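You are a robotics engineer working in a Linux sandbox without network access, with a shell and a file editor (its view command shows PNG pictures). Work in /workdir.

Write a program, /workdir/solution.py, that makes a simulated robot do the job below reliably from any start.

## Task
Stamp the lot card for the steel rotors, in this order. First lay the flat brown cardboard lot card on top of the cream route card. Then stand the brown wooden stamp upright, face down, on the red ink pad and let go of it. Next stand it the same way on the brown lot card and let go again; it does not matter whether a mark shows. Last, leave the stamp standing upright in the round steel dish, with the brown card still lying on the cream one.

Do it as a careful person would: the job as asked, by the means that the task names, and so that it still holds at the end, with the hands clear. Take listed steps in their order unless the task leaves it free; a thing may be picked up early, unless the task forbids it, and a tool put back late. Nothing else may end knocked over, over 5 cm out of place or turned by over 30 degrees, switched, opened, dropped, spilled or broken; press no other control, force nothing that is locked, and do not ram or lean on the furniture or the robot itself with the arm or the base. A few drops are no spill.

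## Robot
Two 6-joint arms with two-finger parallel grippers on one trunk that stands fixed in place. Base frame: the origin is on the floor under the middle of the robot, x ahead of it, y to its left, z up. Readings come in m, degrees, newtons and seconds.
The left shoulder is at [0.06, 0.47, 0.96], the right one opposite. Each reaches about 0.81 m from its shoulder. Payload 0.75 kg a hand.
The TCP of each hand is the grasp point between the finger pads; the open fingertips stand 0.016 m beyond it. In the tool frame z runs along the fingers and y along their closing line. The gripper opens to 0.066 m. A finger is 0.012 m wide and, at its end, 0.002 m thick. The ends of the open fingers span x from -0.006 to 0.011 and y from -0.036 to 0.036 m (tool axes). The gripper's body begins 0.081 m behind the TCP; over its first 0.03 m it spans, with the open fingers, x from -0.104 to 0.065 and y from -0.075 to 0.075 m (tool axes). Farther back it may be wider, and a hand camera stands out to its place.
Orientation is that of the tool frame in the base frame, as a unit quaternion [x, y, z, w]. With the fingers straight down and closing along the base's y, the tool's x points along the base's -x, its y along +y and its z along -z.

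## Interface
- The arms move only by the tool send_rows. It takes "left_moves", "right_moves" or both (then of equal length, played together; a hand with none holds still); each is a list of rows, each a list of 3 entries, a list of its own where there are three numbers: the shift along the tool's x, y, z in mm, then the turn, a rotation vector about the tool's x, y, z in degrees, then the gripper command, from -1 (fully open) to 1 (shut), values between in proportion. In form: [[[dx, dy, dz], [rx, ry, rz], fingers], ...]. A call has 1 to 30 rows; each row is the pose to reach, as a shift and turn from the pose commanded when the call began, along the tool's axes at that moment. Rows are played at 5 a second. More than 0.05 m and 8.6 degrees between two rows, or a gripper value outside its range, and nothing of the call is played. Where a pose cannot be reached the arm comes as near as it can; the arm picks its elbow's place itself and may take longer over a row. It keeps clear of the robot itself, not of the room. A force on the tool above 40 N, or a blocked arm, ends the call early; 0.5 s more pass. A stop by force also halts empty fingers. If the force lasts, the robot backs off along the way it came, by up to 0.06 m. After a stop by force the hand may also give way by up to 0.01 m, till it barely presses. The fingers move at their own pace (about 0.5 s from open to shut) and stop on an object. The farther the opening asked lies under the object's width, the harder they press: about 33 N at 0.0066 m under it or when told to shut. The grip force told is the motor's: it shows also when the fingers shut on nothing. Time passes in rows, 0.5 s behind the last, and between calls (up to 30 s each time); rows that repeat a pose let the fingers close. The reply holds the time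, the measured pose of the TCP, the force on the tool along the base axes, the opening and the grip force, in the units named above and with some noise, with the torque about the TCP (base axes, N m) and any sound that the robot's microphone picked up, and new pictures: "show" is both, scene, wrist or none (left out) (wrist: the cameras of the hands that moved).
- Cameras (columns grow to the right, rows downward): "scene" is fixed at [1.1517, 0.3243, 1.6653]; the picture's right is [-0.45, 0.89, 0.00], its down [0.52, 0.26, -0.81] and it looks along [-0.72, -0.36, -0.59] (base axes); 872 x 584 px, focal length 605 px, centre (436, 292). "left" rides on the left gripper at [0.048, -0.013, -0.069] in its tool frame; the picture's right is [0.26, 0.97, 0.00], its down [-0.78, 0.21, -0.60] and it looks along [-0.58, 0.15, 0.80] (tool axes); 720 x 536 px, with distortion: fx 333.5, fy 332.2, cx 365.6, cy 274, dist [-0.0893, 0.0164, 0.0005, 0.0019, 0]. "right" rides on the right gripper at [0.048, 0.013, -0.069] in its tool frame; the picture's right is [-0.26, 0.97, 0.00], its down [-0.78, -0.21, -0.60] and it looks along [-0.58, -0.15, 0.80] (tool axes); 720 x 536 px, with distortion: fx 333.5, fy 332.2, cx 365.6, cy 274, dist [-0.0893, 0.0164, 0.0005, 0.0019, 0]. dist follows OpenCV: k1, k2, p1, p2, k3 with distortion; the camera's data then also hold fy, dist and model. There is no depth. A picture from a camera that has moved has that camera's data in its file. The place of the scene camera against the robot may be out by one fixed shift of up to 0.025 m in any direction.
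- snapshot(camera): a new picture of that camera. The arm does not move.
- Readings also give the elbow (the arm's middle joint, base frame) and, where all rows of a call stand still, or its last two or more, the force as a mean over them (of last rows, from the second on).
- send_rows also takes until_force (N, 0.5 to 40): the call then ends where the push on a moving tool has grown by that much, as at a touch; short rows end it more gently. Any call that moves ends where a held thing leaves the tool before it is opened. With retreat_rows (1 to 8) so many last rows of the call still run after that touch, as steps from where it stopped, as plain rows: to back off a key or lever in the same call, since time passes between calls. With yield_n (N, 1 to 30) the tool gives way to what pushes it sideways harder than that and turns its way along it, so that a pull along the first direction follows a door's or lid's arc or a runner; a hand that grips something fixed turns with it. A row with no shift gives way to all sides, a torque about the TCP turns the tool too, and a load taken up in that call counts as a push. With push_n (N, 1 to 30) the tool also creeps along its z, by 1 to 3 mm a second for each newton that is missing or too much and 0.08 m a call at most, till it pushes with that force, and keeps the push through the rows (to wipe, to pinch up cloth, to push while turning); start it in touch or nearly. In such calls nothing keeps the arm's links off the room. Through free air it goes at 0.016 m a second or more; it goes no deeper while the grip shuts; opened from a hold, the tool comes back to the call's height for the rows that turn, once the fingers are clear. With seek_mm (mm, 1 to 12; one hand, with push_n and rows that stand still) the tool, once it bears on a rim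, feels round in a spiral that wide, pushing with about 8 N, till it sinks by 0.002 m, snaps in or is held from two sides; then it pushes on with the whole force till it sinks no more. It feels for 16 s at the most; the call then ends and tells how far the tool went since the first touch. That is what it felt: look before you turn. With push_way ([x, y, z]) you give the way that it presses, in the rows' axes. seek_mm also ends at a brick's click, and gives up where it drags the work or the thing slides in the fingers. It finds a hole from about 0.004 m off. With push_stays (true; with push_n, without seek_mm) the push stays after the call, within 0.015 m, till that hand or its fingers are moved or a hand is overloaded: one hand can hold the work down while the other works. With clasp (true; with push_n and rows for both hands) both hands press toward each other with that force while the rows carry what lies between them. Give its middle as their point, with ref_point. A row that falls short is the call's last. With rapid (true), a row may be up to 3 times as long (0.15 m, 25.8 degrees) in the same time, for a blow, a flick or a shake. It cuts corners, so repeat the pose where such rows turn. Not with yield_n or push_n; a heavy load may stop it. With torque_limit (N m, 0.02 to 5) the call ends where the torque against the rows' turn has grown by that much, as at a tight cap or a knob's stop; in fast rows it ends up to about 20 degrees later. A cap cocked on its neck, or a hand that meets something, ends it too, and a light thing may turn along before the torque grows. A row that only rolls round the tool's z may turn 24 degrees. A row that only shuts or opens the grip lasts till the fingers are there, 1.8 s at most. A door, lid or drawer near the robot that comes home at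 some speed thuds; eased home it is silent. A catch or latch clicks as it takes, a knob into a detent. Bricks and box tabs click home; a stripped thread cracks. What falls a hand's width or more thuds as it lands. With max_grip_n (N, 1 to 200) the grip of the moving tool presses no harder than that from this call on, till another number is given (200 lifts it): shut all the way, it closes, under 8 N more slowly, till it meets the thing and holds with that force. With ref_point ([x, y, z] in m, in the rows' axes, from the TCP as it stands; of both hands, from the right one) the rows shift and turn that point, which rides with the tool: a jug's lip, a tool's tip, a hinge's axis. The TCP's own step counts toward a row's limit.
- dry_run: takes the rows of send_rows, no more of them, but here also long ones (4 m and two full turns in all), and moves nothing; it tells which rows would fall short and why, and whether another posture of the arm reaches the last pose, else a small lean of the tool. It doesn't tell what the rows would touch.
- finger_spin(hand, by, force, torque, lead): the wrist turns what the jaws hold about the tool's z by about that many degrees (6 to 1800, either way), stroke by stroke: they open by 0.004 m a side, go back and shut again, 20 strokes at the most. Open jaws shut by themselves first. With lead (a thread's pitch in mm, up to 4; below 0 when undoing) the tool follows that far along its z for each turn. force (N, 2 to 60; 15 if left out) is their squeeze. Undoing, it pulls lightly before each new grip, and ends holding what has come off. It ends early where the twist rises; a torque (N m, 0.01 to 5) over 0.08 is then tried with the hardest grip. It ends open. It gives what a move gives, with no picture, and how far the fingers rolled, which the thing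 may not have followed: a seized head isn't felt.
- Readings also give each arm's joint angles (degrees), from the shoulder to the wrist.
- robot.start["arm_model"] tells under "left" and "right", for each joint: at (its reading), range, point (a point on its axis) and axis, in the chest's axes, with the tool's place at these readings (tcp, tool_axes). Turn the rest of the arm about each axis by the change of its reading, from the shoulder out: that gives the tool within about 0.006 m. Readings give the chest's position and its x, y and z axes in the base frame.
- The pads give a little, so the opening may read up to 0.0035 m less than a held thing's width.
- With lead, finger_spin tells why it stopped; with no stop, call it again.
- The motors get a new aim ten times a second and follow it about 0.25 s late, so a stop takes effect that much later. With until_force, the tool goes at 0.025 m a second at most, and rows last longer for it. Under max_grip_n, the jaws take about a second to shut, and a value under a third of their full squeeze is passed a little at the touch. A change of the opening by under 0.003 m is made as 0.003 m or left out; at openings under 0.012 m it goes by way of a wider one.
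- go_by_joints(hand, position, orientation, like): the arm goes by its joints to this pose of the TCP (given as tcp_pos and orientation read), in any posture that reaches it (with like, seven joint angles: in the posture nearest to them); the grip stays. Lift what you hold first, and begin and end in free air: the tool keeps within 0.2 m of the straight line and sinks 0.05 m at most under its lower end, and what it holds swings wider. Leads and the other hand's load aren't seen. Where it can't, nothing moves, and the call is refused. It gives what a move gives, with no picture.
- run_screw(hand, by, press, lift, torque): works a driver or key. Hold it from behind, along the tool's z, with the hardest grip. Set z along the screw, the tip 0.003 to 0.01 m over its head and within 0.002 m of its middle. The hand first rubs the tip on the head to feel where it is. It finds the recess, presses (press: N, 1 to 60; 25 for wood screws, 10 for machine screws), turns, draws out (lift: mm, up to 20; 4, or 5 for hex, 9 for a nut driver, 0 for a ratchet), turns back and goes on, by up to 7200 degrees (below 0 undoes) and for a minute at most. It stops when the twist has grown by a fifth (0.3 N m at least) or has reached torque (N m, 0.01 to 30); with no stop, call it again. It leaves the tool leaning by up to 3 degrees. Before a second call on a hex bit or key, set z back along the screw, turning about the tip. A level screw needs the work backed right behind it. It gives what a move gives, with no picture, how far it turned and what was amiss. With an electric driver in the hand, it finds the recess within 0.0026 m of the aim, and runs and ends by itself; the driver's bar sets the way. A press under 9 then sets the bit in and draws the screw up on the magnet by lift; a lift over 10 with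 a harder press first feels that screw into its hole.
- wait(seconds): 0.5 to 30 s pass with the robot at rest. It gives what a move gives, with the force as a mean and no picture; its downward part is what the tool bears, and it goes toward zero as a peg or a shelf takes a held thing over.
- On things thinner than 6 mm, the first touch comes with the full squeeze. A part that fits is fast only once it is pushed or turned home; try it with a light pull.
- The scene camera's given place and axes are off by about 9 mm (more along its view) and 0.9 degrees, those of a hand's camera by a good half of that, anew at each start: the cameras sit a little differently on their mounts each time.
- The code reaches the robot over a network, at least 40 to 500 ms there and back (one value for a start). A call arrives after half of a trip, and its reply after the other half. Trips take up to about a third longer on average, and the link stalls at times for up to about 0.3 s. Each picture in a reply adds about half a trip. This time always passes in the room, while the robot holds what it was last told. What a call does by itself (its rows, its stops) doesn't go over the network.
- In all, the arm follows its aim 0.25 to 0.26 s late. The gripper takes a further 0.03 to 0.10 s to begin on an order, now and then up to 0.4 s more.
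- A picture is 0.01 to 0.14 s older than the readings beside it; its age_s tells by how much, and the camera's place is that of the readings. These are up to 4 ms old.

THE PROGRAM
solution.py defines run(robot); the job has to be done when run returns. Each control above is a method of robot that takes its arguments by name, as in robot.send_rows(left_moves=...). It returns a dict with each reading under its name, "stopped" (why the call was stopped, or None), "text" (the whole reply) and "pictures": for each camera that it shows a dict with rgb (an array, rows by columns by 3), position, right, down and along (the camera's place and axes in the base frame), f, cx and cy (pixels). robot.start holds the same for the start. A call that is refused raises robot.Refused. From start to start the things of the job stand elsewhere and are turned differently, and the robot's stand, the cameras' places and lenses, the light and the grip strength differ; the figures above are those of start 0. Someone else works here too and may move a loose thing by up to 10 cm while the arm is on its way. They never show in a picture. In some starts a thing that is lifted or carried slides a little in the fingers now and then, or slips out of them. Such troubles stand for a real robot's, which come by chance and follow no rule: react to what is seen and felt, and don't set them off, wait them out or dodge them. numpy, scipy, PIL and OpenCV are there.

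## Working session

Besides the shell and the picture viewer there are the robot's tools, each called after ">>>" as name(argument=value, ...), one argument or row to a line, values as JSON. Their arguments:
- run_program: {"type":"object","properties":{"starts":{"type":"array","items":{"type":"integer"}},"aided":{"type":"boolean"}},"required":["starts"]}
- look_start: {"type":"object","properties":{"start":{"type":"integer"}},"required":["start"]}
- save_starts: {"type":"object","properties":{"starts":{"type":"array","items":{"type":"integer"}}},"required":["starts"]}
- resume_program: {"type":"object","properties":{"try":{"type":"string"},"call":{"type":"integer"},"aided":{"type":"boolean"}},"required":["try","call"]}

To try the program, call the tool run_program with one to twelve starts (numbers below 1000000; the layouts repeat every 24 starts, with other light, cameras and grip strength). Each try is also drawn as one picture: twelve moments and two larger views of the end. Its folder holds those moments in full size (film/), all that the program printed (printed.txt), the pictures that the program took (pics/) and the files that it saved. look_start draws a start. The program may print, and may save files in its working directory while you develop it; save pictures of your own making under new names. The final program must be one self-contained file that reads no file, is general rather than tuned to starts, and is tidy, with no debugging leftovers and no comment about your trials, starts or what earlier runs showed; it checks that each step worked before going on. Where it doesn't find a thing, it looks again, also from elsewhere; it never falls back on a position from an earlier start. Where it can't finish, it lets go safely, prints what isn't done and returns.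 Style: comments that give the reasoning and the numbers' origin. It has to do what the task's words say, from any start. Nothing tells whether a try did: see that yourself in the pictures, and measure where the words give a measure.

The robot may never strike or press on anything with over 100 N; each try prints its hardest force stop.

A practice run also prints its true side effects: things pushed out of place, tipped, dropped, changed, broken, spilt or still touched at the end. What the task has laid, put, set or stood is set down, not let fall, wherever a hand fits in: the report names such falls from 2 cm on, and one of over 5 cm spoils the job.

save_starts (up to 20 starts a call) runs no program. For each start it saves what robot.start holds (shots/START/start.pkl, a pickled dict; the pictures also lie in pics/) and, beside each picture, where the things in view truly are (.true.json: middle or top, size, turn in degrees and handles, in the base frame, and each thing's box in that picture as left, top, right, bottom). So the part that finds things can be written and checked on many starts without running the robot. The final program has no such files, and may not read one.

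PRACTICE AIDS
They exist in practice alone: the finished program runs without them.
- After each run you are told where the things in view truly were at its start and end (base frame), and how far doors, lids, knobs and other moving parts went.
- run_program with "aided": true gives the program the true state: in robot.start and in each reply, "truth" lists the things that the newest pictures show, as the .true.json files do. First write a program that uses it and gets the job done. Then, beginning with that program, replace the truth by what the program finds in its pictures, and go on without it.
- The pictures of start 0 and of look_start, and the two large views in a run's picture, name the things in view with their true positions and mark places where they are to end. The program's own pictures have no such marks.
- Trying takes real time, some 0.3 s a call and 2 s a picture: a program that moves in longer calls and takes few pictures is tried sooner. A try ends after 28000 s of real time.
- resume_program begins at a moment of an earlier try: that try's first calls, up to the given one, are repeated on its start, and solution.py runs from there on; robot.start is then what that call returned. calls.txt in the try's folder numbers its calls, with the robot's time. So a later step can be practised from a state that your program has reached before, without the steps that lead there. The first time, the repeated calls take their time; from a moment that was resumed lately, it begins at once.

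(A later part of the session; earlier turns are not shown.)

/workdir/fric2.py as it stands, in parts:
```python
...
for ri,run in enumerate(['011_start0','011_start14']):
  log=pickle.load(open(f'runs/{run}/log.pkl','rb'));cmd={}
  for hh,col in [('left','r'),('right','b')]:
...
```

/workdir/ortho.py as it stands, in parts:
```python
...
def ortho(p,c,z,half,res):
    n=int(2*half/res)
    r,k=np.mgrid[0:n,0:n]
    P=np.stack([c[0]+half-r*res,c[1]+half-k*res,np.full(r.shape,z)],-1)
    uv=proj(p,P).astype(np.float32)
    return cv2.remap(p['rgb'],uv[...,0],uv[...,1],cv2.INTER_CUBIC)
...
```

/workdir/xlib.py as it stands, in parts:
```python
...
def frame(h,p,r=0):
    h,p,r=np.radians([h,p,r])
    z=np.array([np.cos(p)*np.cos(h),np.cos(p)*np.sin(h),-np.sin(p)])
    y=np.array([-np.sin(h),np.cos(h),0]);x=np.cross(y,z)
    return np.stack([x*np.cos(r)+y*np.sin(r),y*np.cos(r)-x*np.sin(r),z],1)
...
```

View /workdir/pics/m.png

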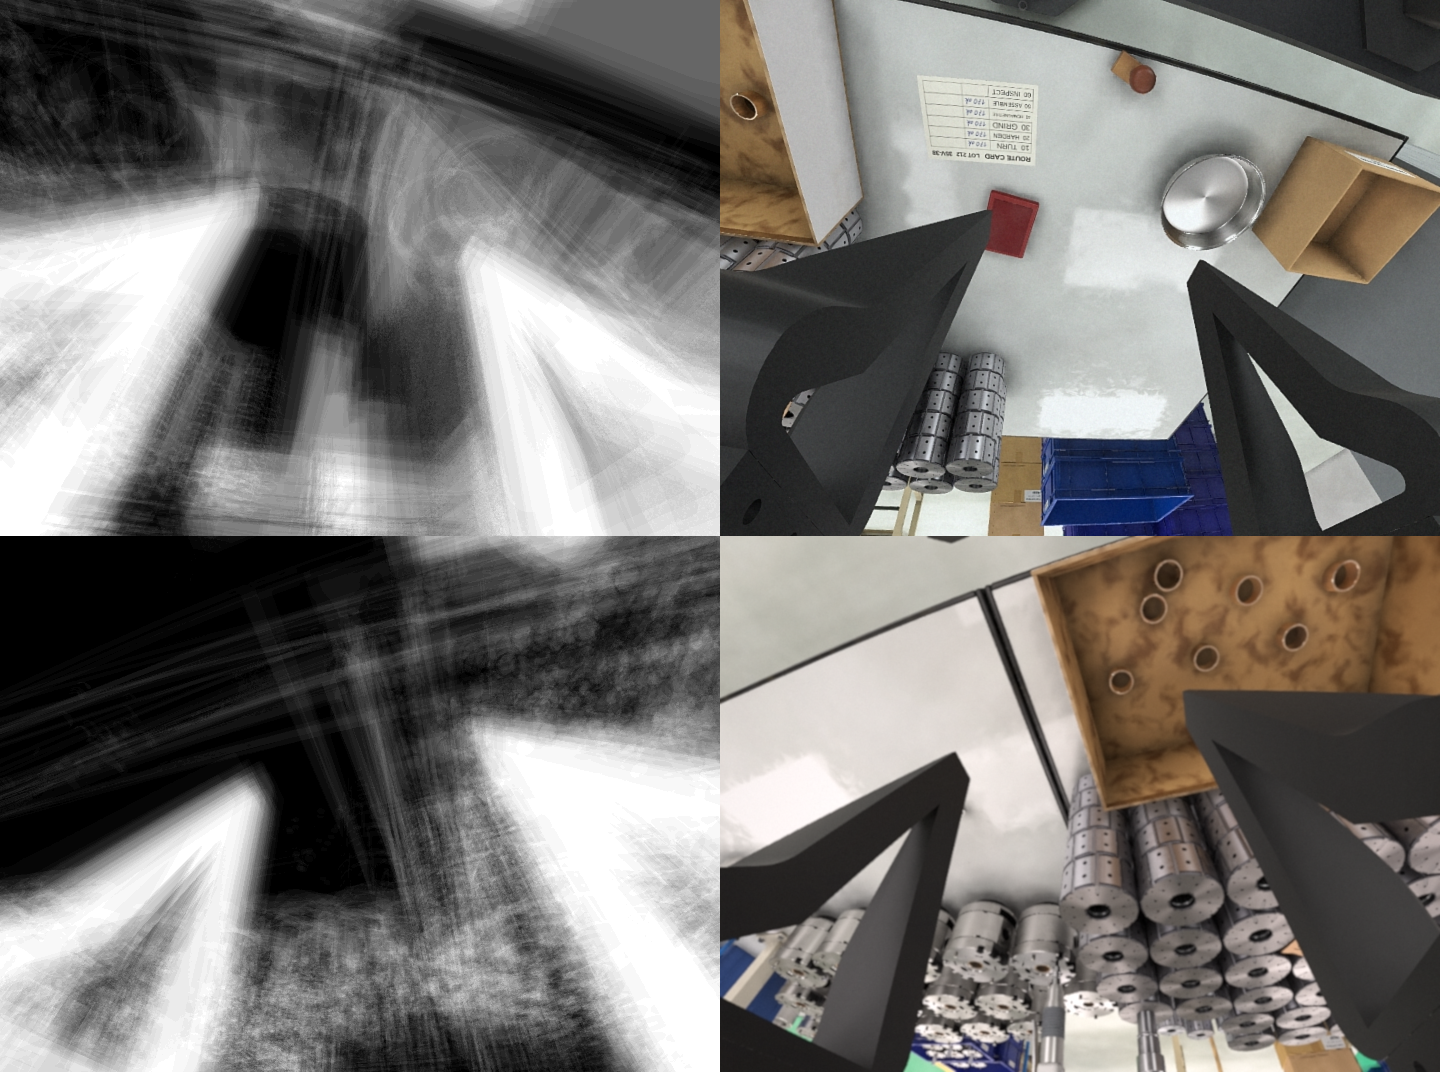

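```bash
cd /workdir; mkdir -p src; cat > src/a_head.py <<'EOF'
"""Lay the lot card on the route card, ink the stamp, stamp the card, put the stamp in the dish."""
import cv2
import numpy as np
from scipy.optimize import least_squares
from scipy.spatial.transform import Rotation

# Heights over the floor (m), measured in the pictures.
TABLE = 0.800
ROTOR_TOP = 1.018       # five rotors of 0.0436 m on the table
UP = np.array([0.0, 0.0, 1.0])


class Trouble(Exception):
    """A step cannot be finished."""


def turn(vector):
    """Rotation matrix of a rotation vector in radians."""
    return cv2.Rodrigues(np.asarray(vector, float))[0]


def spin(degrees):
    """Rotation about the vertical."""
    return turn(np.radians(degrees) * UP)


def rotvec(matrix):
    return Rotation.from_matrix(matrix).as_rotvec()


def way(heading):
    """Level unit vector, heading in degrees from the base's x toward its y."""
    return spin(heading)[:, 0]


def heading_of(vector):
    return np.degrees(np.arctan2(vector[1], vector[0]))


def wrap(degrees, period=360.0):
    return (degrees + period / 2) % period - period / 2


def gap(a, b):
    """Distance of two points as seen from above."""
    return np.hypot(a[0] - b[0], a[1] - b[1])


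def at_height(point, z):
    return np.array([point[0], point[1], z])


def tool_frame(heading, pitch, roll=0.0):
    """Tool axes with the fingers along a heading and pitched down; at roll 0 they close level."""
    return spin(heading) @ turn([0, np.radians(90 + pitch), 0]) @ spin(roll)


EOF
cat > src/b_arm.py <<'EOF'
# ---------------------------------------------------------------------------------- the arms

UPPER_ARM, FOREARM, HAND = 0.3058, 0.300, 0.200     # lengths between the axes of arm_model
FULL_OPENING = 0.066
# Joint limits of arm_model less a margin, with the shoulder and elbow counted from the straight
# arm (11.2 degrees off their readings). The elbow stays bent, where the arm can still be steered.
JOINT_MIN = np.array([-165, -85, 20, -165, 12, -165])
JOINT_MAX = np.array([165, 77, 155, 165, 122, 165])


class Arm:
    """One arm, moved in the poses that it reads and with its joints' lag made up for."""

    def __init__(self, robot, side):
        self.robot, self.side = robot, side
        self.shoulder = np.add(robot.start["chest position"],
                               robot.start["arm_model"][side]["point"][1])
        self.q = None
        self.read(robot.start)
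        self.lag = np.zeros(6)          # commanded less measured joint angles
        self.opening = FULL_OPENING     # as commanded

    def read(self, reply):
        self.p = np.array(reply[self.side + "_tcp_pos"])
        self.R = Rotation.from_quat(reply[self.side + "_orientation"]).as_matrix()
        self.width = reply[self.side + "_gripper_width"]
        self.q = self.joints(self.p, self.R)

    def joints(self, p, R):
        """Joint angles for a tool pose, elbow up; beyond reach, those of the straight arm."""
        wrist = p - HAND * R[:, 2] - self.shoulder
        cosine = (wrist @ wrist - UPPER_ARM ** 2 - FOREARM ** 2) / (2 * UPPER_ARM * FOREARM)
        elbow = np.arccos(np.clip(cosine, -1, 1))
        lean = (np.arctan2(np.hypot(wrist[0], wrist[1]), wrist[2])
                - np.arctan2(FOREARM * np.sin(elbow), UPPER_ARM + FOREARM * np.cos(elbow)))
        swing = np.arctan2(wrist[1], wrist[0])
        W = (turn([0, 0, swing]) @ turn([0, lean + elbow, 0])).T @ R
        return np.degrees([swing, lean, elbow, np.arctan2(W[1, 2], W[0, 2]),
                           np.arccos(np.clip(W[2, 2], -1, 1)), np.arctan2(W[2, 1], -W[2, 0])])

    def pose(self, q):
        upper = spin(q[0]) @ turn([0, np.radians(q[1]), 0])
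        fore = upper @ turn([0, np.radians(q[2]), 0])
        R = fore @ spin(q[3]) @ turn([0, np.radians(q[4]), 0]) @ spin(q[5])
        return self.shoulder + UPPER_ARM * upper[:, 2] + FOREARM * fore[:, 2] + HAND * R[:, 2], R

    def reaches(self, p, R):
        q = self.joints(p, R)
        return bool(np.all(q > JOINT_MIN) and np.all(q < JOINT_MAX))

    @staticmethod
    def lag_band(q):
        """How far each joint trails its command going backward and forward (degrees, measured
        in free air). The shoulder's friction and sag grow with the wrist's distance."""
        out = (UPPER_ARM * np.sin(np.radians(q[1])) + FOREARM * np.sin(np.radians(q[1] + q[2])))
        return (np.array([-0.2, 0.2 - 5.2 * out, -0.65, -0.15, -0.35, -0.25]),
                np.array([0.2, 1.05 - 2.0 * out, 0.65, 0.15, 0.35, 0.25]))

    def play(self, path, touching=False, **options):
        """Pass through (position, axes, opening) samples, one a row. False if a stop ended it."""
        while path:
            q, lag = self.q, self.lag
            start = last = self.pose(q + lag)
            rows = []
            while path and len(rows) < 28:
                (p, R, self.opening), path = path[0], path[1:]
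                goal = self.joints(p, R)
                goal[2] = max(goal[2], 12.0)
                # A joint that turns back crosses its whole band within 0.4 degrees of travel.
                low, high = self.lag_band(goal)
                q, lag = goal, np.clip(lag + wrap(goal - q) * (high - low) / 0.4, low, high)
                aim = self.pose(q + lag)
                # Crossing the band can make a row too long for send_rows; it is then split.
                shift, twist = aim[0] - last[0], rotvec(last[1].T @ aim[1])
                parts = 1 + int(max(np.linalg.norm(shift) / 0.049, np.linalg.norm(twist) / 0.149))
                for k in np.arange(1, parts + 1) / parts:
                    rows.append([(1000 * start[1].T @ (last[0] + k * shift - start[0])).tolist(),
                                 np.degrees(rotvec(start[1].T @ last[1] @ turn(k * twist))).tolist(),
                                 float(1 - 2 * self.opening / FULL_OPENING)])
                last = aim
            reply = self.robot.send_rows(**{self.side + "_moves": rows}, **options)
            before = self.q
            self.read(reply)
            if reply["stopped"]:
                self.lag = np.zeros(6)      # a stop sets the command to the measured pose
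                return False
            self.lag = wrap(q + lag - self.q)
            if not touching:
                # A joint that has slid freely stands at its band's edge, whatever was reckoned.
                slid = np.abs(wrap(self.q - before)) > 0.5
                self.lag = np.where(slid, lag, np.clip(self.lag, *self.lag_band(self.q)))
        return True

    def line(self, p, R, opening, step, start=None):
        """Samples on the straight way to a pose, at most a step and 6 degrees apart."""
        p0, R0 = start or (self.p, self.R)
        twist = rotvec(R0.T @ R)
        n = 1 + int(max(np.linalg.norm(p - p0) / step, np.degrees(np.linalg.norm(twist)) / 6))
        return [(p0 + k * (p - p0), R0 @ turn(k * twist), opening) for k in np.arange(1, n + 1) / n]

    def move(self, p, R=None, opening=None, step=0.015, **options):
        return self.play(self.line(p, self.R if R is None else R,
                                   self.opening if opening is None else opening, step), **options)


EOF
cat > dev.py <<'EOF'
import pickle
np.set_printoptions(precision=4,suppress=True,linewidth=160)
class Rec:
    """development wrapper: logs replies"""
    def __init__(s,r):
        s.r=r;s.start=r.start;s.Refused=r.Refused;s.log=[];s.last=dict(r.start);s.T={};s.tag='start';s.note(r.start,'start',{})
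    def note(s,r,name,kw):
        s.last={**s.last,**r}
        if 'pictures' not in r:s.last['pictures']={}
        for t in r.get('truth',[]) or []:s.T[t['name']+(str(np.round(t['centre'],2)) if 'rotor' in t['name'] else '')]=t
        e=dict(s.last);e['pictures']={c:{**p,'rgb':cv2.imencode('.png',p['rgb'])[1]} for c,p in (r.get('pictures') or {}).items()}
        e['T']=dict(s.T);s.log.append((s.tag,name,kw,e));return r
    def __getattr__(s,name):
        return lambda **kw:s.note(getattr(s.r,name)(**kw),name,kw)
    def save(s):pickle.dump(s.log,open('log.pkl','wb'))
EOF
cat > e8.py <<'EOF'
def run(robot):
    robot=Rec(robot);L,Rr=Arm(robot,'left'),Arm(robot,'right');E=[]
    def go(a,p,R,tag=None,**kw):
        p=np.array(p,float)
        if not a.reaches(p,R):print('unreach',tag,a.joints(p,R).round())
        a.move(p,R,**kw);E.append((a.p-p)*1000)
        if tag:robot.tag=tag;robot.snapshot(camera=a.side);robot.tag=''
    def c(n):t=robot.T[n];return np.array(t.get('centre',t.get('top')))
    def best(a,p,top=80):
        hd=heading_of(p-a.shoulder)
        for pit in range(top,20,-5):
            if a.reaches(p,tool_frame(hd,pit)) and a.reaches(p+0.05*UP,tool_frame(hd,pit)):break
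        return hd,pit
    try:
        go(L,[0.27,0.11,1.17],tool_frame(0,90),'surveyA',step=0.03)
        go(L,[0.36,0.06,1.12],tool_frame(0,85),'surveyB',step=0.03)
        k=at_height(c('inspection stamp'),0.857);hd,pit=best(L,k);R=tool_frame(hd,min(pit,best(L,at_height(c('ink pad'),0.871))[1]))
        for d in (0.12,0.06,0.025):go(L,k-d*R[:,2],R,'stamp%g'%d)
        go(L,k-0.12*R[:,2],R)
        for n in ['ink pad','route card','dish']:
            k=at_height(c(n),0.87);hd,pit=best(L,k)
            R=tool_frame(hd if n!='dish' else 0,pit)
            go(L,k-0.10*R[:,2]+0.02*UP,R,n)
        go(L,[0.3,0.42,1.17],tool_frame(0,90),step=0.03)
        go(Rr,[0.42,-0.38,1.22],tool_frame(0,75),'rotorsA',step=0.03)
        k=c('lot card')
        go(Rr,k+[-0.2,0,0.15],tool_frame(0,80),'card1')
        go(Rr,k+[-0.10,0,0.09],tool_frame(0,60),'card2',opening=0.043)
        go(Rr,k+[-0.04,0,0.05],tool_frame(0,50),'card3')
        go(Rr,k+[-0.2,0,0.12],tool_frame(0,60))
        k=c('route card')
        go(Rr,k+[0,-0.1,0.3],tool_frame(30,70),opening=0)
        go(Rr,k+[0.017,-0.015,0.16],tool_frame(6,70,-90),'route right')
        print('err',np.abs(E).mean(0),np.abs(E).max(0))
    finally:robot.save()
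EOF
cat > mk.sh <<'EOF'
#!/bin/bash
cat src/*.py dev.py "$@" > solution.py
EOF
./mk.sh e8.py; python - <<'EOF'
exec(open('/workdir/solution.py').read())
from xlib import frame
print(np.abs(frame(20,50,-90)-tool_frame(20,50,-90)).max())
class Rb:start=pickle.load(open('shots/1/start.pkl','rb'))
a=Arm(Rb,'left');print(a.q,a.pose(a.q)[0]-a.p,np.abs(a.pose(a.q)[1]-a.R).max())
a=Arm(Rb,'right');print(a.joints(np.array([0.4758, -0.301, 1.0241]),frame(-28,2,-90)))
EOF
```

```text
1.1102230246251565e-16
[-59.7368  29.6035  31.0323  -0.2562 119.8921 -59.7489] [ 0. -0.  0.] 3.3306690738754696e-16
[ 47.7043  26.1654 106.4918 -98.3157  78.1628  43.2699]
```

>>> run_program(
  starts=[2,14],
  aided=true,
)

```text
start 2: the program ran to its end; ended at 43 s after 30 calls; force stops 0; side effects: none; picture: runs/012_start2/film.png
truly, at the start (base frame, m): lot card middle [0.659, -0.254, 1.02], turned -90.0 degrees; route card middle [0.35, 0.015, 0.8], turned -84.0 degrees; inspection stamp middle [0.349, 0.129, 0.835], turned -98.0 degrees; ink pad middle [0.462, 0.069, 0.807], turned 102.0 degrees; dish top [0.352, 0.325, 0.814], turned -22.0 degrees; large rotor middle [0.532, -0.522, 0.997], turned -85.0 degrees; large rotor middle [0.532, -0.522, 0.953], turned -81.0 degrees; large rotor middle [0.536, -0.439, 0.997], turned -72.0 degrees; large rotor middle [0.532, -0.522, 0.909], turned -70.0 degrees; large rotor middle [0.537, -0.439, 0.953], turned -56.0 degrees; steel parts dish middle [0.352, 0.325, 0.821], turned -22.0 degrees; large rotor middle [0.617, -0.526, 0.997], turned -78.0 degrees; bronze bush middle [0.37, -0.452, 0.814], turned -90.0 degrees; large rotor middle [0.532, -0.522, 0.866], turned -88.0 degrees; bronze bush middle [0.303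, -0.402, 0.814], turned -90.0 degrees; large rotor middle [0.617, -0.526, 0.953], turned -67.0 degrees
truly, at the end (base frame, m): lot card middle [0.659, -0.254, 1.02], turned -90.0 degrees; route card middle [0.35, 0.015, 0.8], turned -84.0 degrees; inspection stamp middle [0.349, 0.129, 0.835], turned -98.0 degrees; ink pad middle [0.462, 0.069, 0.807], turned 102.0 degrees; dish top [0.352, 0.325, 0.814], turned -22.0 degrees; large rotor middle [0.522, -0.191, 0.953], turned -86.0 degrees; large rotor middle [0.522, -0.192, 0.997], turned -57.0 degrees; bronze bush middle [0.318, -0.202, 0.814], turned -90.0 degrees; large rotor middle [0.522, -0.192, 0.909], turned -76.0 degrees; large rotor middle [0.522, -0.192, 0.866], turned -72.0 degrees; bronze bush middle [0.368, -0.252, 0.814], turned -90.0 degrees; large rotor middle [0.605, -0.196, 0.997], turned -60.0 degrees; large rotor middle [0.537, -0.273, 0.953], turned -89.0 degrees; large rotor middle [0.537, -0.274, 0.997], turned -60.0 degrees; large rotor middle [0.537, -0.273, 0.909], turned -58.0 degrees; steel parts dish middle [0.352, 0.325, 0.821], turned -22.0 degrees
unreach surveyB [-55.  54.   0.   5. 123. -53.]
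err [1.2929 1.8696 5.0219] [ 4.9 12.1 57.6]

start 14: the program ran to its end; ended at 46 s after 30 calls; force stops 0; side effects: none; picture: runs/012_start14/film.png
truly, at the start (base frame, m): lot card middle [0.709, -0.454, 1.02], turned -90.0 degrees; route card middle [0.4, -0.185, 0.8], turned -84.0 degrees; inspection stamp middle [0.407, -0.046, 0.835], turned 64.0 degrees; ink pad middle [0.52, 0.06, 0.807], turned -55.0 degrees; dish top [0.357, 0.151, 0.814], turned -2.0 degrees; shipping box middle [0.4, 0.33, 0.855], turned -90.0 degrees; scored bush middle [0.326, -0.582, 0.814], turned -90.0 degrees; bronze bush middle [0.353, -0.602, 0.814], turned -90.0 degrees; large rotor middle [0.582, -0.722, 0.997], turned -85.0 degrees; bronze bush middle [0.42, -0.652, 0.814], turned -90.0 degrees; large rotor middle [0.587, -0.639, 0.997], turned -72.0 degrees; open carton middle [0.411, -0.522, 0.861], turned -90.0 degrees; large rotor middle [0.582, -0.722, 0.953], turned -81.0 degrees; bronze bush middle [0.359, -0.502, 0.814], turned -90.0 degrees; large rotor middle [0.579, -0.556, 0.997], turned -82.0 degrees; right parts cupboard door middle [0.329, 0.768, 0.92], turned to 0.0 degrees (shut 0.0, open 105.0)
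truly, at the end (base frame, m): lot card middle [0.709, -0.454, 1.02], turned -90.0 degrees; route card middle [0.4, -0.185, 0.8], turned -84.0 degrees; inspection stamp middle [0.407, -0.046, 0.835], turned 64.0 degrees; ink pad middle [0.52, 0.06, 0.807], turned -55.0 degrees; dish top [0.357, 0.151, 0.814], turned -2.0 degrees; large rotor middle [0.572, -0.391, 0.953], turned -86.0 degrees; large rotor middle [0.572, -0.391, 0.997], turned -57.0 degrees; large rotor middle [0.572, -0.392, 0.909], turned -76.0 degrees; bronze bush middle [0.368, -0.402, 0.814], turned -90.0 degrees; large rotor middle [0.572, -0.392, 0.866], turned -72.0 degrees; bronze bush middle [0.418, -0.452, 0.814], turned -90.0 degrees; large rotor middle [0.655, -0.396, 0.953], turned -55.0 degrees; large rotor middle [0.655, -0.396, 0.997], turned -60.0 degrees; large rotor middle [0.587, -0.473, 0.953], turned -88.0 degrees; large rotor middle [0.587, -0.474, 0.997], turned -60.0 degrees; large rotor middle [0.587, -0.473, 0.909], turned -58.0 degrees
truly, parts that move: right parts cupboard door turns from 0 (shut) to 105 (open) degrees: 0 at the start, 0 to 0 on the way, 0 at the end
unreach surveyB [-55.  54.   0.   5. 123. -53.]
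err [1.3344 2.1113 5.0519] [ 7.2 13.2 52.6]
```

```bash
cd /workdir; cat > dl.py <<'EOF'
import pickle,cv2,numpy as np,glob
def load(run):
    out=[]
    for i,(tag,name,kw,e) in enumerate(pickle.load(open(run+'/log.pkl','rb'))):
        for c,p in e['pictures'].items():
            out.append(dict(i=i,tag=tag,cam=c,pic={**p,'rgb':cv2.imdecode(p['rgb'],1)},e=e,run=run))
    return out
def sheet(ims,nc,sc,out='pics/m.png',labels=None):
    o=[]
    for k,im in enumerate(ims):
        im=cv2.resize(im,None,fx=sc,fy=sc,interpolation=cv2.INTER_AREA if sc<1 else cv2.INTER_CUBIC)[...,::-1].copy()
        if labels:cv2.putText(im,str(labels[k]),(3,13),0,0.45,(255,0,255),1)
        o.append(im)
    H=max(i.shape[0] for i in o);W=max(i.shape[1] for i in o)
    o=[np.pad(i,((0,H-i.shape[0]),(0,W-i.shape[1]),(0,0))) for i in o]
    while len(o)%nc:o.append(o[0]*0)
    cv2.imwrite(out,np.vstack([np.hstack(o[i:i+nc]) for i in range(0,len(o),nc)]))
EOF
python - <<'EOF'
from dl import *
D=[d for d in load('runs/012_start14') if d['tag']!='start']
sheet([d['pic']['rgb'] for d in D],4,0.5,labels=[d['tag'] for d in D])
EOF
```

```text
(no output)
```

View /workdir/pics/m.png

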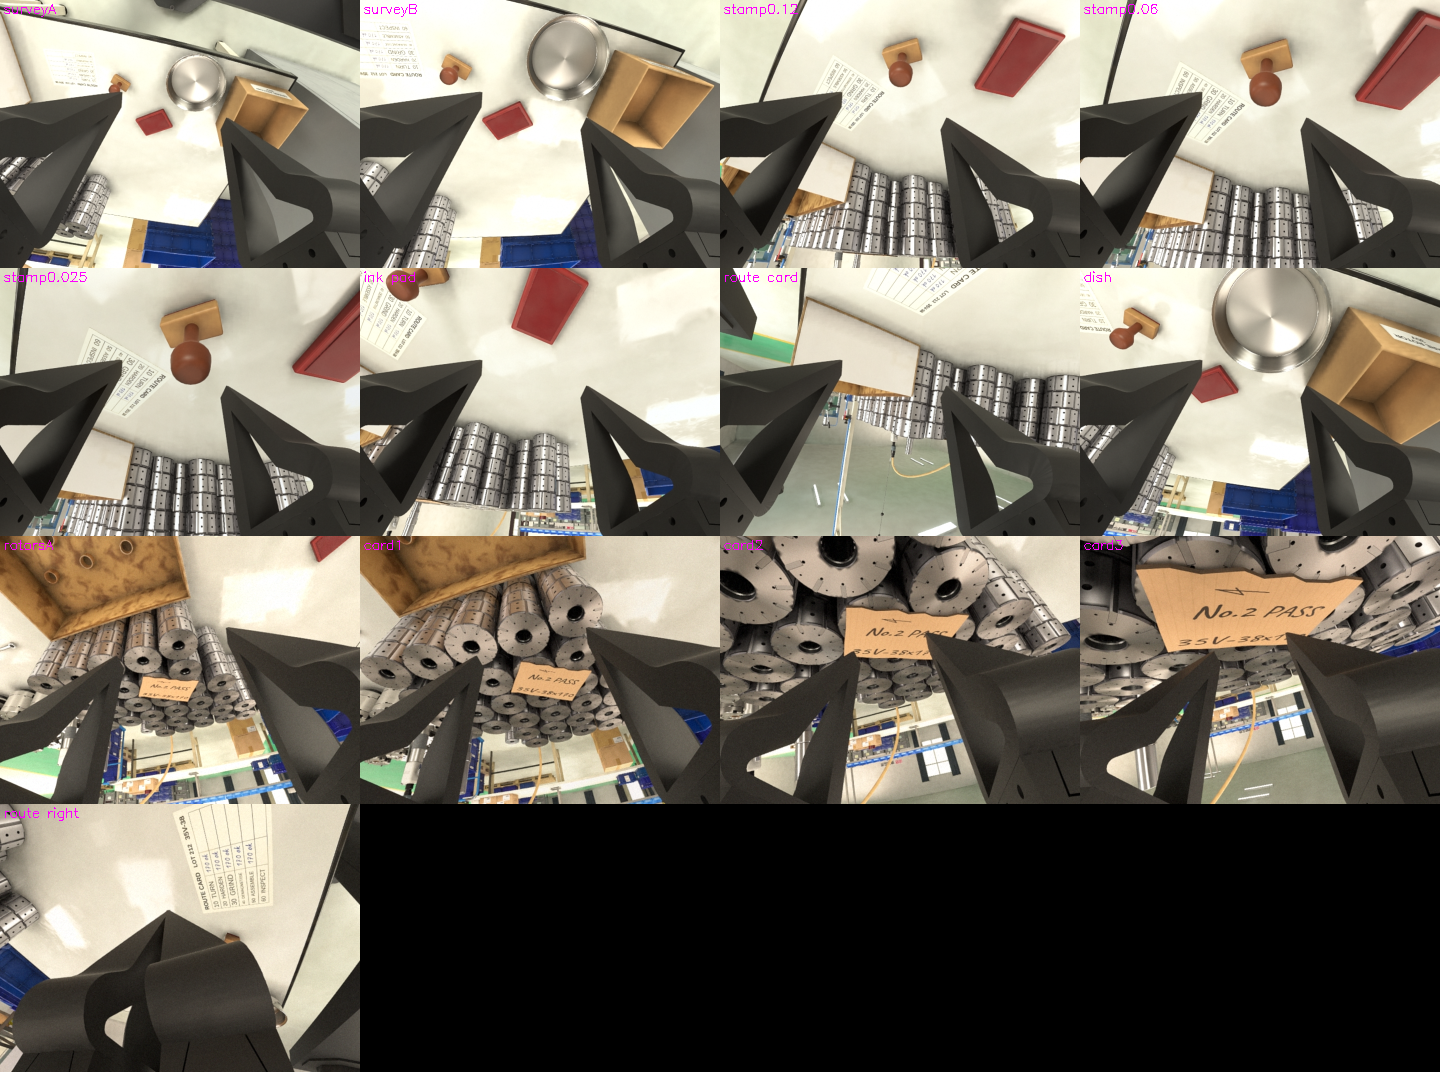

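```bash
cd /workdir; python - <<'EOF'
s=open('e8.py').read()
s=s.replace("[0.36,0.06,1.12],tool_frame(0,85)","[0.34,0.06,1.08],tool_frame(0,85)")
s=s.replace("['ink pad','route card','dish']","['ink pad','dish']")
s=s.replace("go(Rr,[0.42,-0.38,1.22],tool_frame(0,75),'rotorsA',step=0.03)","go(Rr,[0.32,-0.42,1.18],tool_frame(0,90),step=0.03)\n        go(Rr,[0.33,-0.14,1.10],tool_frame(0,90),'surveyR',step=0.03)\n        go(Rr,[0.46,-0.38,1.20],tool_frame(0,75),'rotorsA',step=0.03)")
s=s.replace("'route right')","'route right')\n        go(Rr,k+[0.017,-0.015,0.10],tool_frame(6,70,-90),'route right2')")
s=s.replace("        go(Rr,k+[-0.04,0,0.05],tool_frame(0,50),'card3')\n","")
s=s.replace("(0.12,0.06,0.025)","(0.11,0.03)")
open('e8.py','w').write(s)
EOF
./mk.sh e8.py
```

```text
(no output)
```

>>> run_program(
  starts=[0,1,5,9,16,19,23,39],
  aided=true,
)

```text
start 0: the program ran to its end; ended at 51 s after 29 calls; force stops 0; side effects: none; picture: runs/013_start0/film.png
truly, at the start (base frame, m): lot card middle [0.709, -0.404, 1.02], turned -90.0 degrees; route card middle [0.4, -0.135, 0.8], turned -84.0 degrees; inspection stamp middle [0.324, 0.05, 0.835], turned -155.0 degrees; ink pad middle [0.489, 0.005, 0.807], turned -115.0 degrees; dish top [0.42, 0.2, 0.814], turned -1.0 degrees; shipping box middle [0.4, 0.38, 0.855], turned -90.0 degrees; scored bush middle [0.325, -0.532, 0.814], turned -90.0 degrees; bronze bush middle [0.353, -0.552, 0.814], turned -90.0 degrees; large rotor middle [0.582, -0.672, 0.997], turned -85.0 degrees; bronze bush middle [0.42, -0.602, 0.814], turned -90.0 degrees; right parts cupboard door middle [0.329, 0.818, 0.92], turned to 0.0 degrees (shut 0.0, open 105.0); large rotor middle [0.586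, -0.589, 0.997], turned -72.0 degrees; large rotor middle [0.582, -0.672, 0.953], turned -81.0 degrees; open carton middle [0.41, -0.472, 0.861], turned -90.0 degrees
truly, at the end (base frame, m): lot card middle [0.709, -0.404, 1.02], turned -90.0 degrees; route card middle [0.4, -0.135, 0.8], turned -84.0 degrees; inspection stamp middle [0.324, 0.05, 0.835], turned -155.0 degrees; ink pad middle [0.489, 0.005, 0.807], turned -115.0 degrees; dish top [0.42, 0.2, 0.814], turned -1.0 degrees; large rotor middle [0.572, -0.342, 0.909], turned -76.0 degrees; large rotor middle [0.572, -0.342, 0.866], turned -72.0 degrees; large rotor middle [0.572, -0.341, 0.953], turned -86.0 degrees; large rotor middle [0.572, -0.341, 0.822], turned -77.0 degrees; large rotor middle [0.572, -0.342, 0.997], turned -57.0 degrees; bronze bush middle [0.418, -0.402, 0.814], turned -90.0 degrees; large rotor middle [0.655, -0.346, 0.909], turned -87.0 degrees; large rotor middle [0.655, -0.346, 0.866], turned -62.0 degrees; large rotor middle [0.654, -0.346, 0.953], turned -55.0 degrees; large rotor middle [0.655, -0.346, 0.822], turned -60.0 degrees; large rotor middle [0.655, -0.346, 0.997], turned -60.0 degrees
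truly, parts that move: right parts cupboard door turns from 0 (shut) to 105 (open) degrees: 0 at the start, 0 to 0 on the way, 0 at the end
err [1.0602 0.6145 1.75  ] [2.6    1.6647 3.7   ]

start 1: the program ran to its end; ended at 42 s after 29 calls; force stops 0; side effects: none; picture: runs/013_start1/film.png
truly, at the start (base frame, m): lot card middle [0.659, -0.254, 1.02], turned -90.0 degrees; route card middle [0.35, 0.015, 0.8], turned -84.0 degrees; inspection stamp middle [0.336, 0.171, 0.835], turned -35.0 degrees; ink pad middle [0.481, 0.051, 0.807], turned -55.0 degrees; dish top [0.446, 0.312, 0.814], turned -15.0 degrees; large rotor middle [0.532, -0.522, 0.997], turned -85.0 degrees; large rotor middle [0.532, -0.522, 0.953], turned -81.0 degrees; large rotor middle [0.537, -0.439, 0.997], turned -72.0 degrees; large rotor middle [0.532, -0.521, 0.909], turned -70.0 degrees; large rotor middle [0.537, -0.439, 0.953], turned -56.0 degrees; large rotor middle [0.617, -0.526, 0.997], turned -78.0 degrees; bronze bush middle [0.37, -0.452, 0.814], turned -90.0 degrees; large rotor middle [0.532, -0.522, 0.866], turned -88.0 degrees; bronze bush middle [0.303, -0.402, 0.814], turned -90.0 degrees; large rotor middle [0.529, -0.356, 0.997], turned -82.0 degrees; large rotor middle [0.617, -0.526, 0.953], turned -67.0 degrees
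truly, at the end (base frame, m): lot card middle [0.659, -0.254, 1.02], turned -90.0 degrees; route card middle [0.35, 0.015, 0.8], turned -84.0 degrees; inspection stamp middle [0.336, 0.171, 0.835], turned -35.0 degrees; ink pad middle [0.481, 0.051, 0.807], turned -55.0 degrees; dish top [0.446, 0.312, 0.814], turned -15.0 degrees; bronze bush middle [0.318, -0.202, 0.814], turned -90.0 degrees; large rotor middle [0.522, -0.192, 0.909], turned -76.0 degrees; large rotor middle [0.522, -0.192, 0.866], turned -72.0 degrees; large rotor middle [0.522, -0.191, 0.953], turned -86.0 degrees; large rotor middle [0.522, -0.191, 0.822], turned -77.0 degrees; large rotor middle [0.522, -0.191, 0.997], turned -57.0 degrees; large rotor middle [0.605, -0.195, 0.909], turned -87.0 degrees; large rotor middle [0.605, -0.196, 0.953], turned -55.0 degrees; bronze bush middle [0.309, -0.302, 0.814], turned -90.0 degrees; large rotor middle [0.605, -0.196, 0.997], turned -60.0 degrees; large rotor middle [0.537, -0.273, 0.953], turned -88.0 degrees
err [1.1648 1.662  1.9115] [2.8 3.9 5.2]

start 5: the program ran to its end; ended at 49 s after 29 calls; force stops 0; side effects: none; picture: runs/013_start5/film.png
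truly, at the start (base frame, m): lot card middle [0.709, -0.404, 1.02], turned -90.0 degrees; route card middle [0.4, -0.135, 0.8], turned -84.0 degrees; inspection stamp middle [0.309, 0.02, 0.835], turned 89.0 degrees; ink pad middle [0.427, 0.021, 0.807], turned -158.0 degrees; dish top [0.501, 0.16, 0.814], turned -90.0 degrees; shipping box middle [0.4, 0.38, 0.855], turned -90.0 degrees; scored bush middle [0.325, -0.532, 0.814], turned -90.0 degrees; large rotor middle [0.582, -0.672, 0.997], turned -85.0 degrees; bronze bush middle [0.353, -0.552, 0.814], turned -90.0 degrees; bronze bush middle [0.42, -0.602, 0.814], turned -90.0 degrees; large rotor middle [0.586, -0.589, 0.997], turned -72.0 degrees; large rotor middle [0.582, -0.672, 0.953], turned -81.0 degrees; right parts cupboard door middle [0.329, 0.818, 0.92], turned to 0.0 degrees (shut 0.0, open 105.0); open carton middle [0.41, -0.472, 0.861], turned -90.0 degrees; large rotor middle [0.587, -0.589, 0.953], turned -56.0 degrees; large rotor middle [0.579, -0.506, 0.997], turned -82.0 degrees
truly, at the end (base frame, m): lot card middle [0.709, -0.404, 1.02], turned -90.0 degrees; route card middle [0.4, -0.135, 0.8], turned -84.0 degrees; inspection stamp middle [0.309, 0.02, 0.835], turned 89.0 degrees; ink pad middle [0.427, 0.021, 0.807], turned -158.0 degrees; dish top [0.501, 0.16, 0.814], turned -90.0 degrees; bronze bush middle [0.368, -0.352, 0.814], turned -90.0 degrees; large rotor middle [0.572, -0.342, 0.909], turned -76.0 degrees; large rotor middle [0.572, -0.341, 0.953], turned -86.0 degrees; large rotor middle [0.572, -0.342, 0.997], turned -57.0 degrees; bronze bush middle [0.418, -0.402, 0.814], turned -90.0 degrees; bronze bush middle [0.359, -0.452, 0.814], turned -90.0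 degrees; large rotor middle [0.587, -0.423, 0.909], turned -58.0 degrees; large rotor middle [0.587, -0.423, 0.866], turned -84.0 degrees; large rotor middle [0.655, -0.346, 0.997], turned -60.0 degrees; large rotor middle [0.587, -0.423, 0.953], turned -89.0 degrees; open carton middle [0.41, -0.472, 0.861], turned -90.0 degrees
truly, parts that move: right parts cupboard door turns from 0 (shut) to 105 (open) degrees: 0 at the start, 0 to 0 on the way, 0 at the end
err [1.857  1.2267 1.467 ] [3.8 4.5 4. ]

start 9: the program ran to its end; ended at 41 s after 29 calls; force stops 0; side effects: none; picture: runs/013_start9/film.png
truly, at the start (base frame, m): lot card middle [0.659, -0.254, 1.02], turned -90.0 degrees; route card middle [0.35, 0.015, 0.8], turned -84.0 degrees; inspection stamp middle [0.299, 0.136, 0.835], turned 105.0 degrees; ink pad middle [0.396, 0.14, 0.807], turned -11.0 degrees; dish top [0.431, 0.309, 0.814], turned 46.0 degrees; large rotor middle [0.532, -0.522, 0.997], turned -85.0 degrees; large rotor middle [0.532, -0.522, 0.953], turned -81.0 degrees; large rotor middle [0.536, -0.439, 0.997], turned -72.0 degrees; large rotor middle [0.532, -0.522, 0.909], turned -70.0 degrees; large rotor middle [0.617, -0.526, 0.997], turned -78.0 degrees; bronze bush middle [0.37, -0.452, 0.814], turned -90.0 degrees; large rotor middle [0.532, -0.522, 0.866], turned -88.0 degrees; large rotor middle [0.529, -0.356, 0.997], turned -82.0 degrees; large rotor middle [0.617, -0.526, 0.953], turned -67.0 degrees; bronze bush middle [0.303, -0.402, 0.814], turned -90.0 degrees; scored bush middle [0.275, -0.382, 0.814], turned -90.0 degrees
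truly, at the end (base frame, m): lot card middle [0.659, -0.254, 1.02], turned -90.0 degrees; route card middle [0.35, 0.015, 0.8], turned -84.0 degrees; inspection stamp middle [0.299, 0.136, 0.835], turned 105.0 degrees; ink pad middle [0.396, 0.14, 0.807], turned -11.0 degrees; dish top [0.431, 0.309, 0.814], turned 46.0 degrees; large rotor middle [0.522, -0.192, 0.909], turned -76.0 degrees; large rotor middle [0.522, -0.192, 0.866], turned -72.0 degrees; large rotor middle [0.522, -0.191, 0.953], turned -86.0 degrees; large rotor middle [0.522, -0.191, 0.822], turned -77.0 degrees; bronze bush middle [0.368, -0.252, 0.814], turned -90.0 degrees; large rotor middle [0.522, -0.192, 0.997], turned -57.0 degrees; large rotor middle [0.605, -0.196, 0.909], turned -87.0 degrees; large rotor middle [0.605, -0.196, 0.866], turned -62.0 degrees; large rotor middle [0.604, -0.196, 0.953], turned -55.0 degrees; bronze bush middle [0.309, -0.302, 0.814], turned -90.0 degrees; large rotor middle [0.605, -0.196, 0.822], turned -60.0 degrees
err [1.2767 1.1269 1.6063] [5.  2.5 3.6]

start 16: the program ran to its end; ended at 43 s after 29 calls; force stops 0; side effects: none; picture: runs/013_start16/film.png
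truly, at the start (base frame, m): lot card middle [0.709, -0.454, 1.02], turned -90.0 degrees; route card middle [0.4, -0.185, 0.8], turned -84.0 degrees; inspection stamp middle [0.383, -0.023, 0.835], turned 14.0 degrees; ink pad middle [0.493, -0.066, 0.807], turned -9.0 degrees; dish top [0.523, 0.125, 0.814], turned -89.0 degrees; shipping box middle [0.4, 0.33, 0.855], turned -90.0 degrees; scored bush middle [0.325, -0.582, 0.814], turned -90.0 degrees; bronze bush middle [0.353, -0.602, 0.814], turned -90.0 degrees; bronze bush middle [0.42, -0.652, 0.814], turned -90.0 degrees; large rotor middle [0.582, -0.722, 0.997], turned -85.0 degrees; open carton middle [0.41, -0.522, 0.861], turned -90.0 degrees; right parts cupboard door middle [0.329, 0.768, 0.92], turned to 0.0 degrees (shut 0.0, open 105.0); large rotor middle [0.586, -0.639, 0.997], turned -72.0 degrees; bronze bush middle [0.359, -0.502, 0.814], turned -90.0 degrees; bronze bush middle [0.418, -0.552, 0.814], turned -90.0 degrees; large rotor middle [0.582, -0.722, 0.953], turned -81.0 degrees
truly, at the end (base frame, m): lot card middle [0.709, -0.454, 1.02], turned -90.0 degrees; route card middle [0.4, -0.185, 0.8], turned -84.0 degrees; inspection stamp middle [0.383, -0.023, 0.835], turned 14.0 degrees; ink pad middle [0.493, -0.066, 0.807], turned -9.0 degrees; dish top [0.523, 0.125, 0.814], turned -89.0 degrees; large rotor middle [0.572, -0.392, 0.909], turned -76.0 degrees; large rotor middle [0.572, -0.392, 0.866], turned -72.0 degrees; large rotor middle [0.572, -0.391, 0.953], turned -86.0 degrees; large rotor middle [0.572, -0.391, 0.822], turned -77.0 degrees; large rotor middle [0.572, -0.392, 0.997], turned -57.0 degrees; bronze bush middle [0.418, -0.452, 0.814], turned -90.0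 degrees; large rotor middle [0.655, -0.396, 0.909], turned -87.0 degrees; large rotor middle [0.655, -0.396, 0.866], turned -62.0 degrees; large rotor middle [0.654, -0.396, 0.953], turned -55.0 degrees; large rotor middle [0.655, -0.396, 0.822], turned -60.0 degrees; bronze bush middle [0.359, -0.502, 0.814], turned -90.0 degrees
truly, parts that move: right parts cupboard door turns from 0 (shut) to 105 (open) degrees: 0 at the start, 0 to 0 on the way, 0 at the end
err [1.2388 1.3267 1.6821] [2.726  3.615  5.6848]

start 19: the program ran to its end; ended at 44 s after 29 calls; force stops 0; side effects: none; picture: runs/013_start19/film.png
truly, at the start (base frame, m): lot card middle [0.659, -0.454, 1.02], turned -90.0 degrees; route card middle [0.35, -0.185, 0.8], turned -84.0 degrees; inspection stamp middle [0.355, -0.083, 0.835], turned 34.0 degrees; ink pad middle [0.471, -0.079, 0.807], turned -10.0 degrees; dish top [0.381, 0.132, 0.814], turned -36.0 degrees; shipping box middle [0.35, 0.33, 0.855], turned -90.0 degrees; scored bush middle [0.276, -0.582, 0.814], turned -90.0 degrees; bronze bush middle [0.303, -0.602, 0.814], turned -90.0 degrees; large rotor middle [0.532, -0.722, 0.997], turned -85.0 degrees; large rotor middle [0.537, -0.639, 0.997], turned -72.0 degrees; bronze bush middle [0.37, -0.652, 0.814], turned -90.0 degrees; large rotor middle [0.532, -0.722, 0.953], turned -81.0 degrees; open carton middle [0.361, -0.522, 0.861], turned -90.0 degrees; large rotor middle [0.529, -0.556, 0.997], turned -82.0 degrees; large rotor middle [0.537, -0.639, 0.953], turned -56.0 degrees; bronze bush middle [0.309, -0.502, 0.814], turned -90.0 degrees
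truly, at the end (base frame, m): lot card middle [0.659, -0.454, 1.02], turned -90.0 degrees; route card middle [0.35, -0.185, 0.8], turned -84.0 degrees; inspection stamp middle [0.355, -0.083, 0.835], turned 34.0 degrees; ink pad middle [0.471, -0.079, 0.807], turned -10.0 degrees; dish top [0.381, 0.132, 0.814], turned -36.0 degrees; large rotor middle [0.522, -0.392, 0.909], turned -76.0 degrees; large rotor middle [0.522, -0.392, 0.866], turned -72.0 degrees; large rotor middle [0.522, -0.391, 0.953], turned -86.0 degrees; large rotor middle [0.522, -0.391, 0.822], turned -77.0 degrees; large rotor middle [0.522, -0.391, 0.997], turned -57.0 degrees; large rotor middle [0.605, -0.395, 0.909], turned -87.0 degrees; large rotor middle [0.605, -0.396, 0.866], turned -62.0 degrees; large rotor middle [0.605, -0.396, 0.953], turned -55.0 degrees; large rotor middle [0.605, -0.396, 0.822], turned -60.0 degrees; bronze bush middle [0.309, -0.502, 0.814], turned -90.0 degrees; large rotor middle [0.605, -0.396, 0.997], turned -60.0 degrees
err [1.2642 1.1788 2.2174] [2.5    4.1693 4.4   ]

start 23: the program ran to its end; ended at 53 s after 29 calls; force stops 0; side effects: none; picture: runs/013_start23/film.png
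truly, at the start (base frame, m): lot card middle [0.659, -0.404, 1.02], turned -90.0 degrees; route card middle [0.35, -0.135, 0.8], turned -84.0 degrees; inspection stamp middle [0.281, 0.007, 0.835], turned 113.0 degrees; ink pad middle [0.477, -0.042, 0.807], turned 7.0 degrees; dish top [0.472, 0.124, 0.814], turned 17.0 degrees; shipping box middle [0.35, 0.38, 0.855], turned -90.0 degrees; large rotor middle [0.532, -0.672, 0.997], turned -85.0 degrees; bronze bush middle [0.303, -0.552, 0.814], turned -90.0 degrees; large rotor middle [0.537, -0.589, 0.997], turned -72.0 degrees; scored bush middle [0.276, -0.532, 0.814], turned -90.0 degrees; large rotor middle [0.532, -0.672, 0.953], turned -81.0 degrees; bronze bush middle [0.37, -0.602, 0.814], turned -90.0 degrees; large rotor middle [0.537, -0.589, 0.953], turned -56.0 degrees; right parts cupboard door middle [0.279, 0.818, 0.92], turned to 0.0 degrees (shut 0.0, open 105.0); large rotor middle [0.529, -0.506, 0.997], turned -82.0 degrees; large rotor middle [0.532, -0.671, 0.909], turned -70.0 degrees
truly, at the end (base frame, m): lot card middle [0.659, -0.404, 1.02], turned -90.0 degrees; route card middle [0.35, -0.135, 0.8], turned -84.0 degrees; inspection stamp middle [0.281, 0.007, 0.835], turned 113.0 degrees; ink pad middle [0.477, -0.042, 0.807], turned 7.0 degrees; dish top [0.472, 0.124, 0.814], turned 17.0 degrees; large rotor middle [0.522, -0.342, 0.909], turned -76.0 degrees; large rotor middle [0.522, -0.342, 0.866], turned -72.0 degrees; large rotor middle [0.522, -0.341, 0.953], turned -86.0 degrees; large rotor middle [0.522, -0.341, 0.822], turned -77.0 degrees; large rotor middle [0.522, -0.341, 0.997], turned -57.0 degrees; bronze bush middle [0.368, -0.402, 0.814], turned -90.0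 degrees; steel parts dish middle [0.472, 0.124, 0.821], turned 17.0 degrees; large rotor middle [0.605, -0.345, 0.909], turned -87.0 degrees; large rotor middle [0.605, -0.346, 0.866], turned -62.0 degrees; large rotor middle [0.605, -0.346, 0.953], turned -55.0 degrees; large rotor middle [0.605, -0.346, 0.822], turned -60.0 degrees
truly, parts that move: right parts cupboard door turns from 0 (shut) to 105 (open) degrees: 0 at the start, 0 to 0 on the way, 0 at the end
err [1.0514 1.1061 1.919 ] [2.5    2.5589 4.7692]

start 39: the program ran to its end; ended at 47 s after 29 calls; force stops 0; side effects: none; picture: runs/013_start39/film.png
truly, at the start (base frame, m): lot card middle [0.659, -0.254, 1.02], turned -90.0 degrees; route card middle [0.35, 0.015, 0.8], turned -84.0 degrees; inspection stamp middle [0.255, 0.184, 0.835], turned -110.0 degrees; ink pad middle [0.49, 0.063, 0.807], turned -7.0 degrees; dish top [0.386, 0.338, 0.814], turned -177.0 degrees; large rotor middle [0.532, -0.522, 0.997], turned -85.0 degrees; large rotor middle [0.537, -0.439, 0.997], turned -72.0 degrees; large rotor middle [0.529, -0.356, 0.997], turned -82.0 degrees; large rotor middle [0.532, -0.522, 0.953], turned -81.0 degrees; large rotor middle [0.537, -0.439, 0.953], turned -56.0 degrees; large rotor middle [0.53, -0.356, 0.953], turned -72.0 degrees; large rotor middle [0.532, -0.521, 0.909], turned -70.0 degrees; large rotor middle [0.537, -0.439, 0.909], turned -84.0 degrees; large rotor middle [0.537, -0.274, 0.997], turned -60.0 degrees; bronze bush middle [0.303, -0.402, 0.814], turned -90.0 degrees; bronze bush middle [0.37, -0.452, 0.814], turned -90.0 degrees
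truly, at the end (base frame, m): lot card middle [0.659, -0.254, 1.02], turned -90.0 degrees; route card middle [0.35, 0.015, 0.8], turned -84.0 degrees; inspection stamp middle [0.255, 0.184, 0.835], turned -110.0 degrees; ink pad middle [0.49, 0.063, 0.807], turned -7.0 degrees; dish top [0.386, 0.338, 0.814], turned -177.0 degrees; bronze bush middle [0.318, -0.202, 0.814], turned -90.0 degrees; large rotor middle [0.522, -0.192, 0.909], turned -76.0 degrees; large rotor middle [0.522, -0.192, 0.866], turned -72.0 degrees; large rotor middle [0.522, -0.191, 0.953], turned -86.0 degrees; large rotor middle [0.522, -0.191, 0.822], turned -77.0 degrees; bronze bush middle [0.368, -0.252, 0.814], turned -90.0 degrees; large rotor middle [0.522, -0.191, 0.997], turned -57.0 degrees; large rotor middle [0.605, -0.195, 0.909], turned -87.0 degrees; large rotor middle [0.605, -0.196, 0.866], turned -62.0 degrees; large rotor middle [0.605, -0.196, 0.953], turned -55.0 degrees; large rotor middle [0.605, -0.196, 0.822], turned -60.0 degrees
err [0.6859 0.9268 2.388 ] [2.0383 2.3    5.2   ]
```

```bash
cd /workdir; python - <<'EOF'
from dl import *
from ortho import ortho
ims=[];lab=[]
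runs=sorted(glob.glob('runs/013*'))
for tag in ['surveyR','route right2']:
  for r in runs:
    for d in load(r):
        if d['tag']==tag:
            ims.append(ortho(d['pic'],d['e']['T']['route card']['centre'],0.8,0.11,0.00065));lab.append(r[9:]+tag)
sheet(ims,4,1,labels=lab)
EOF
```

```text
(no output)
```

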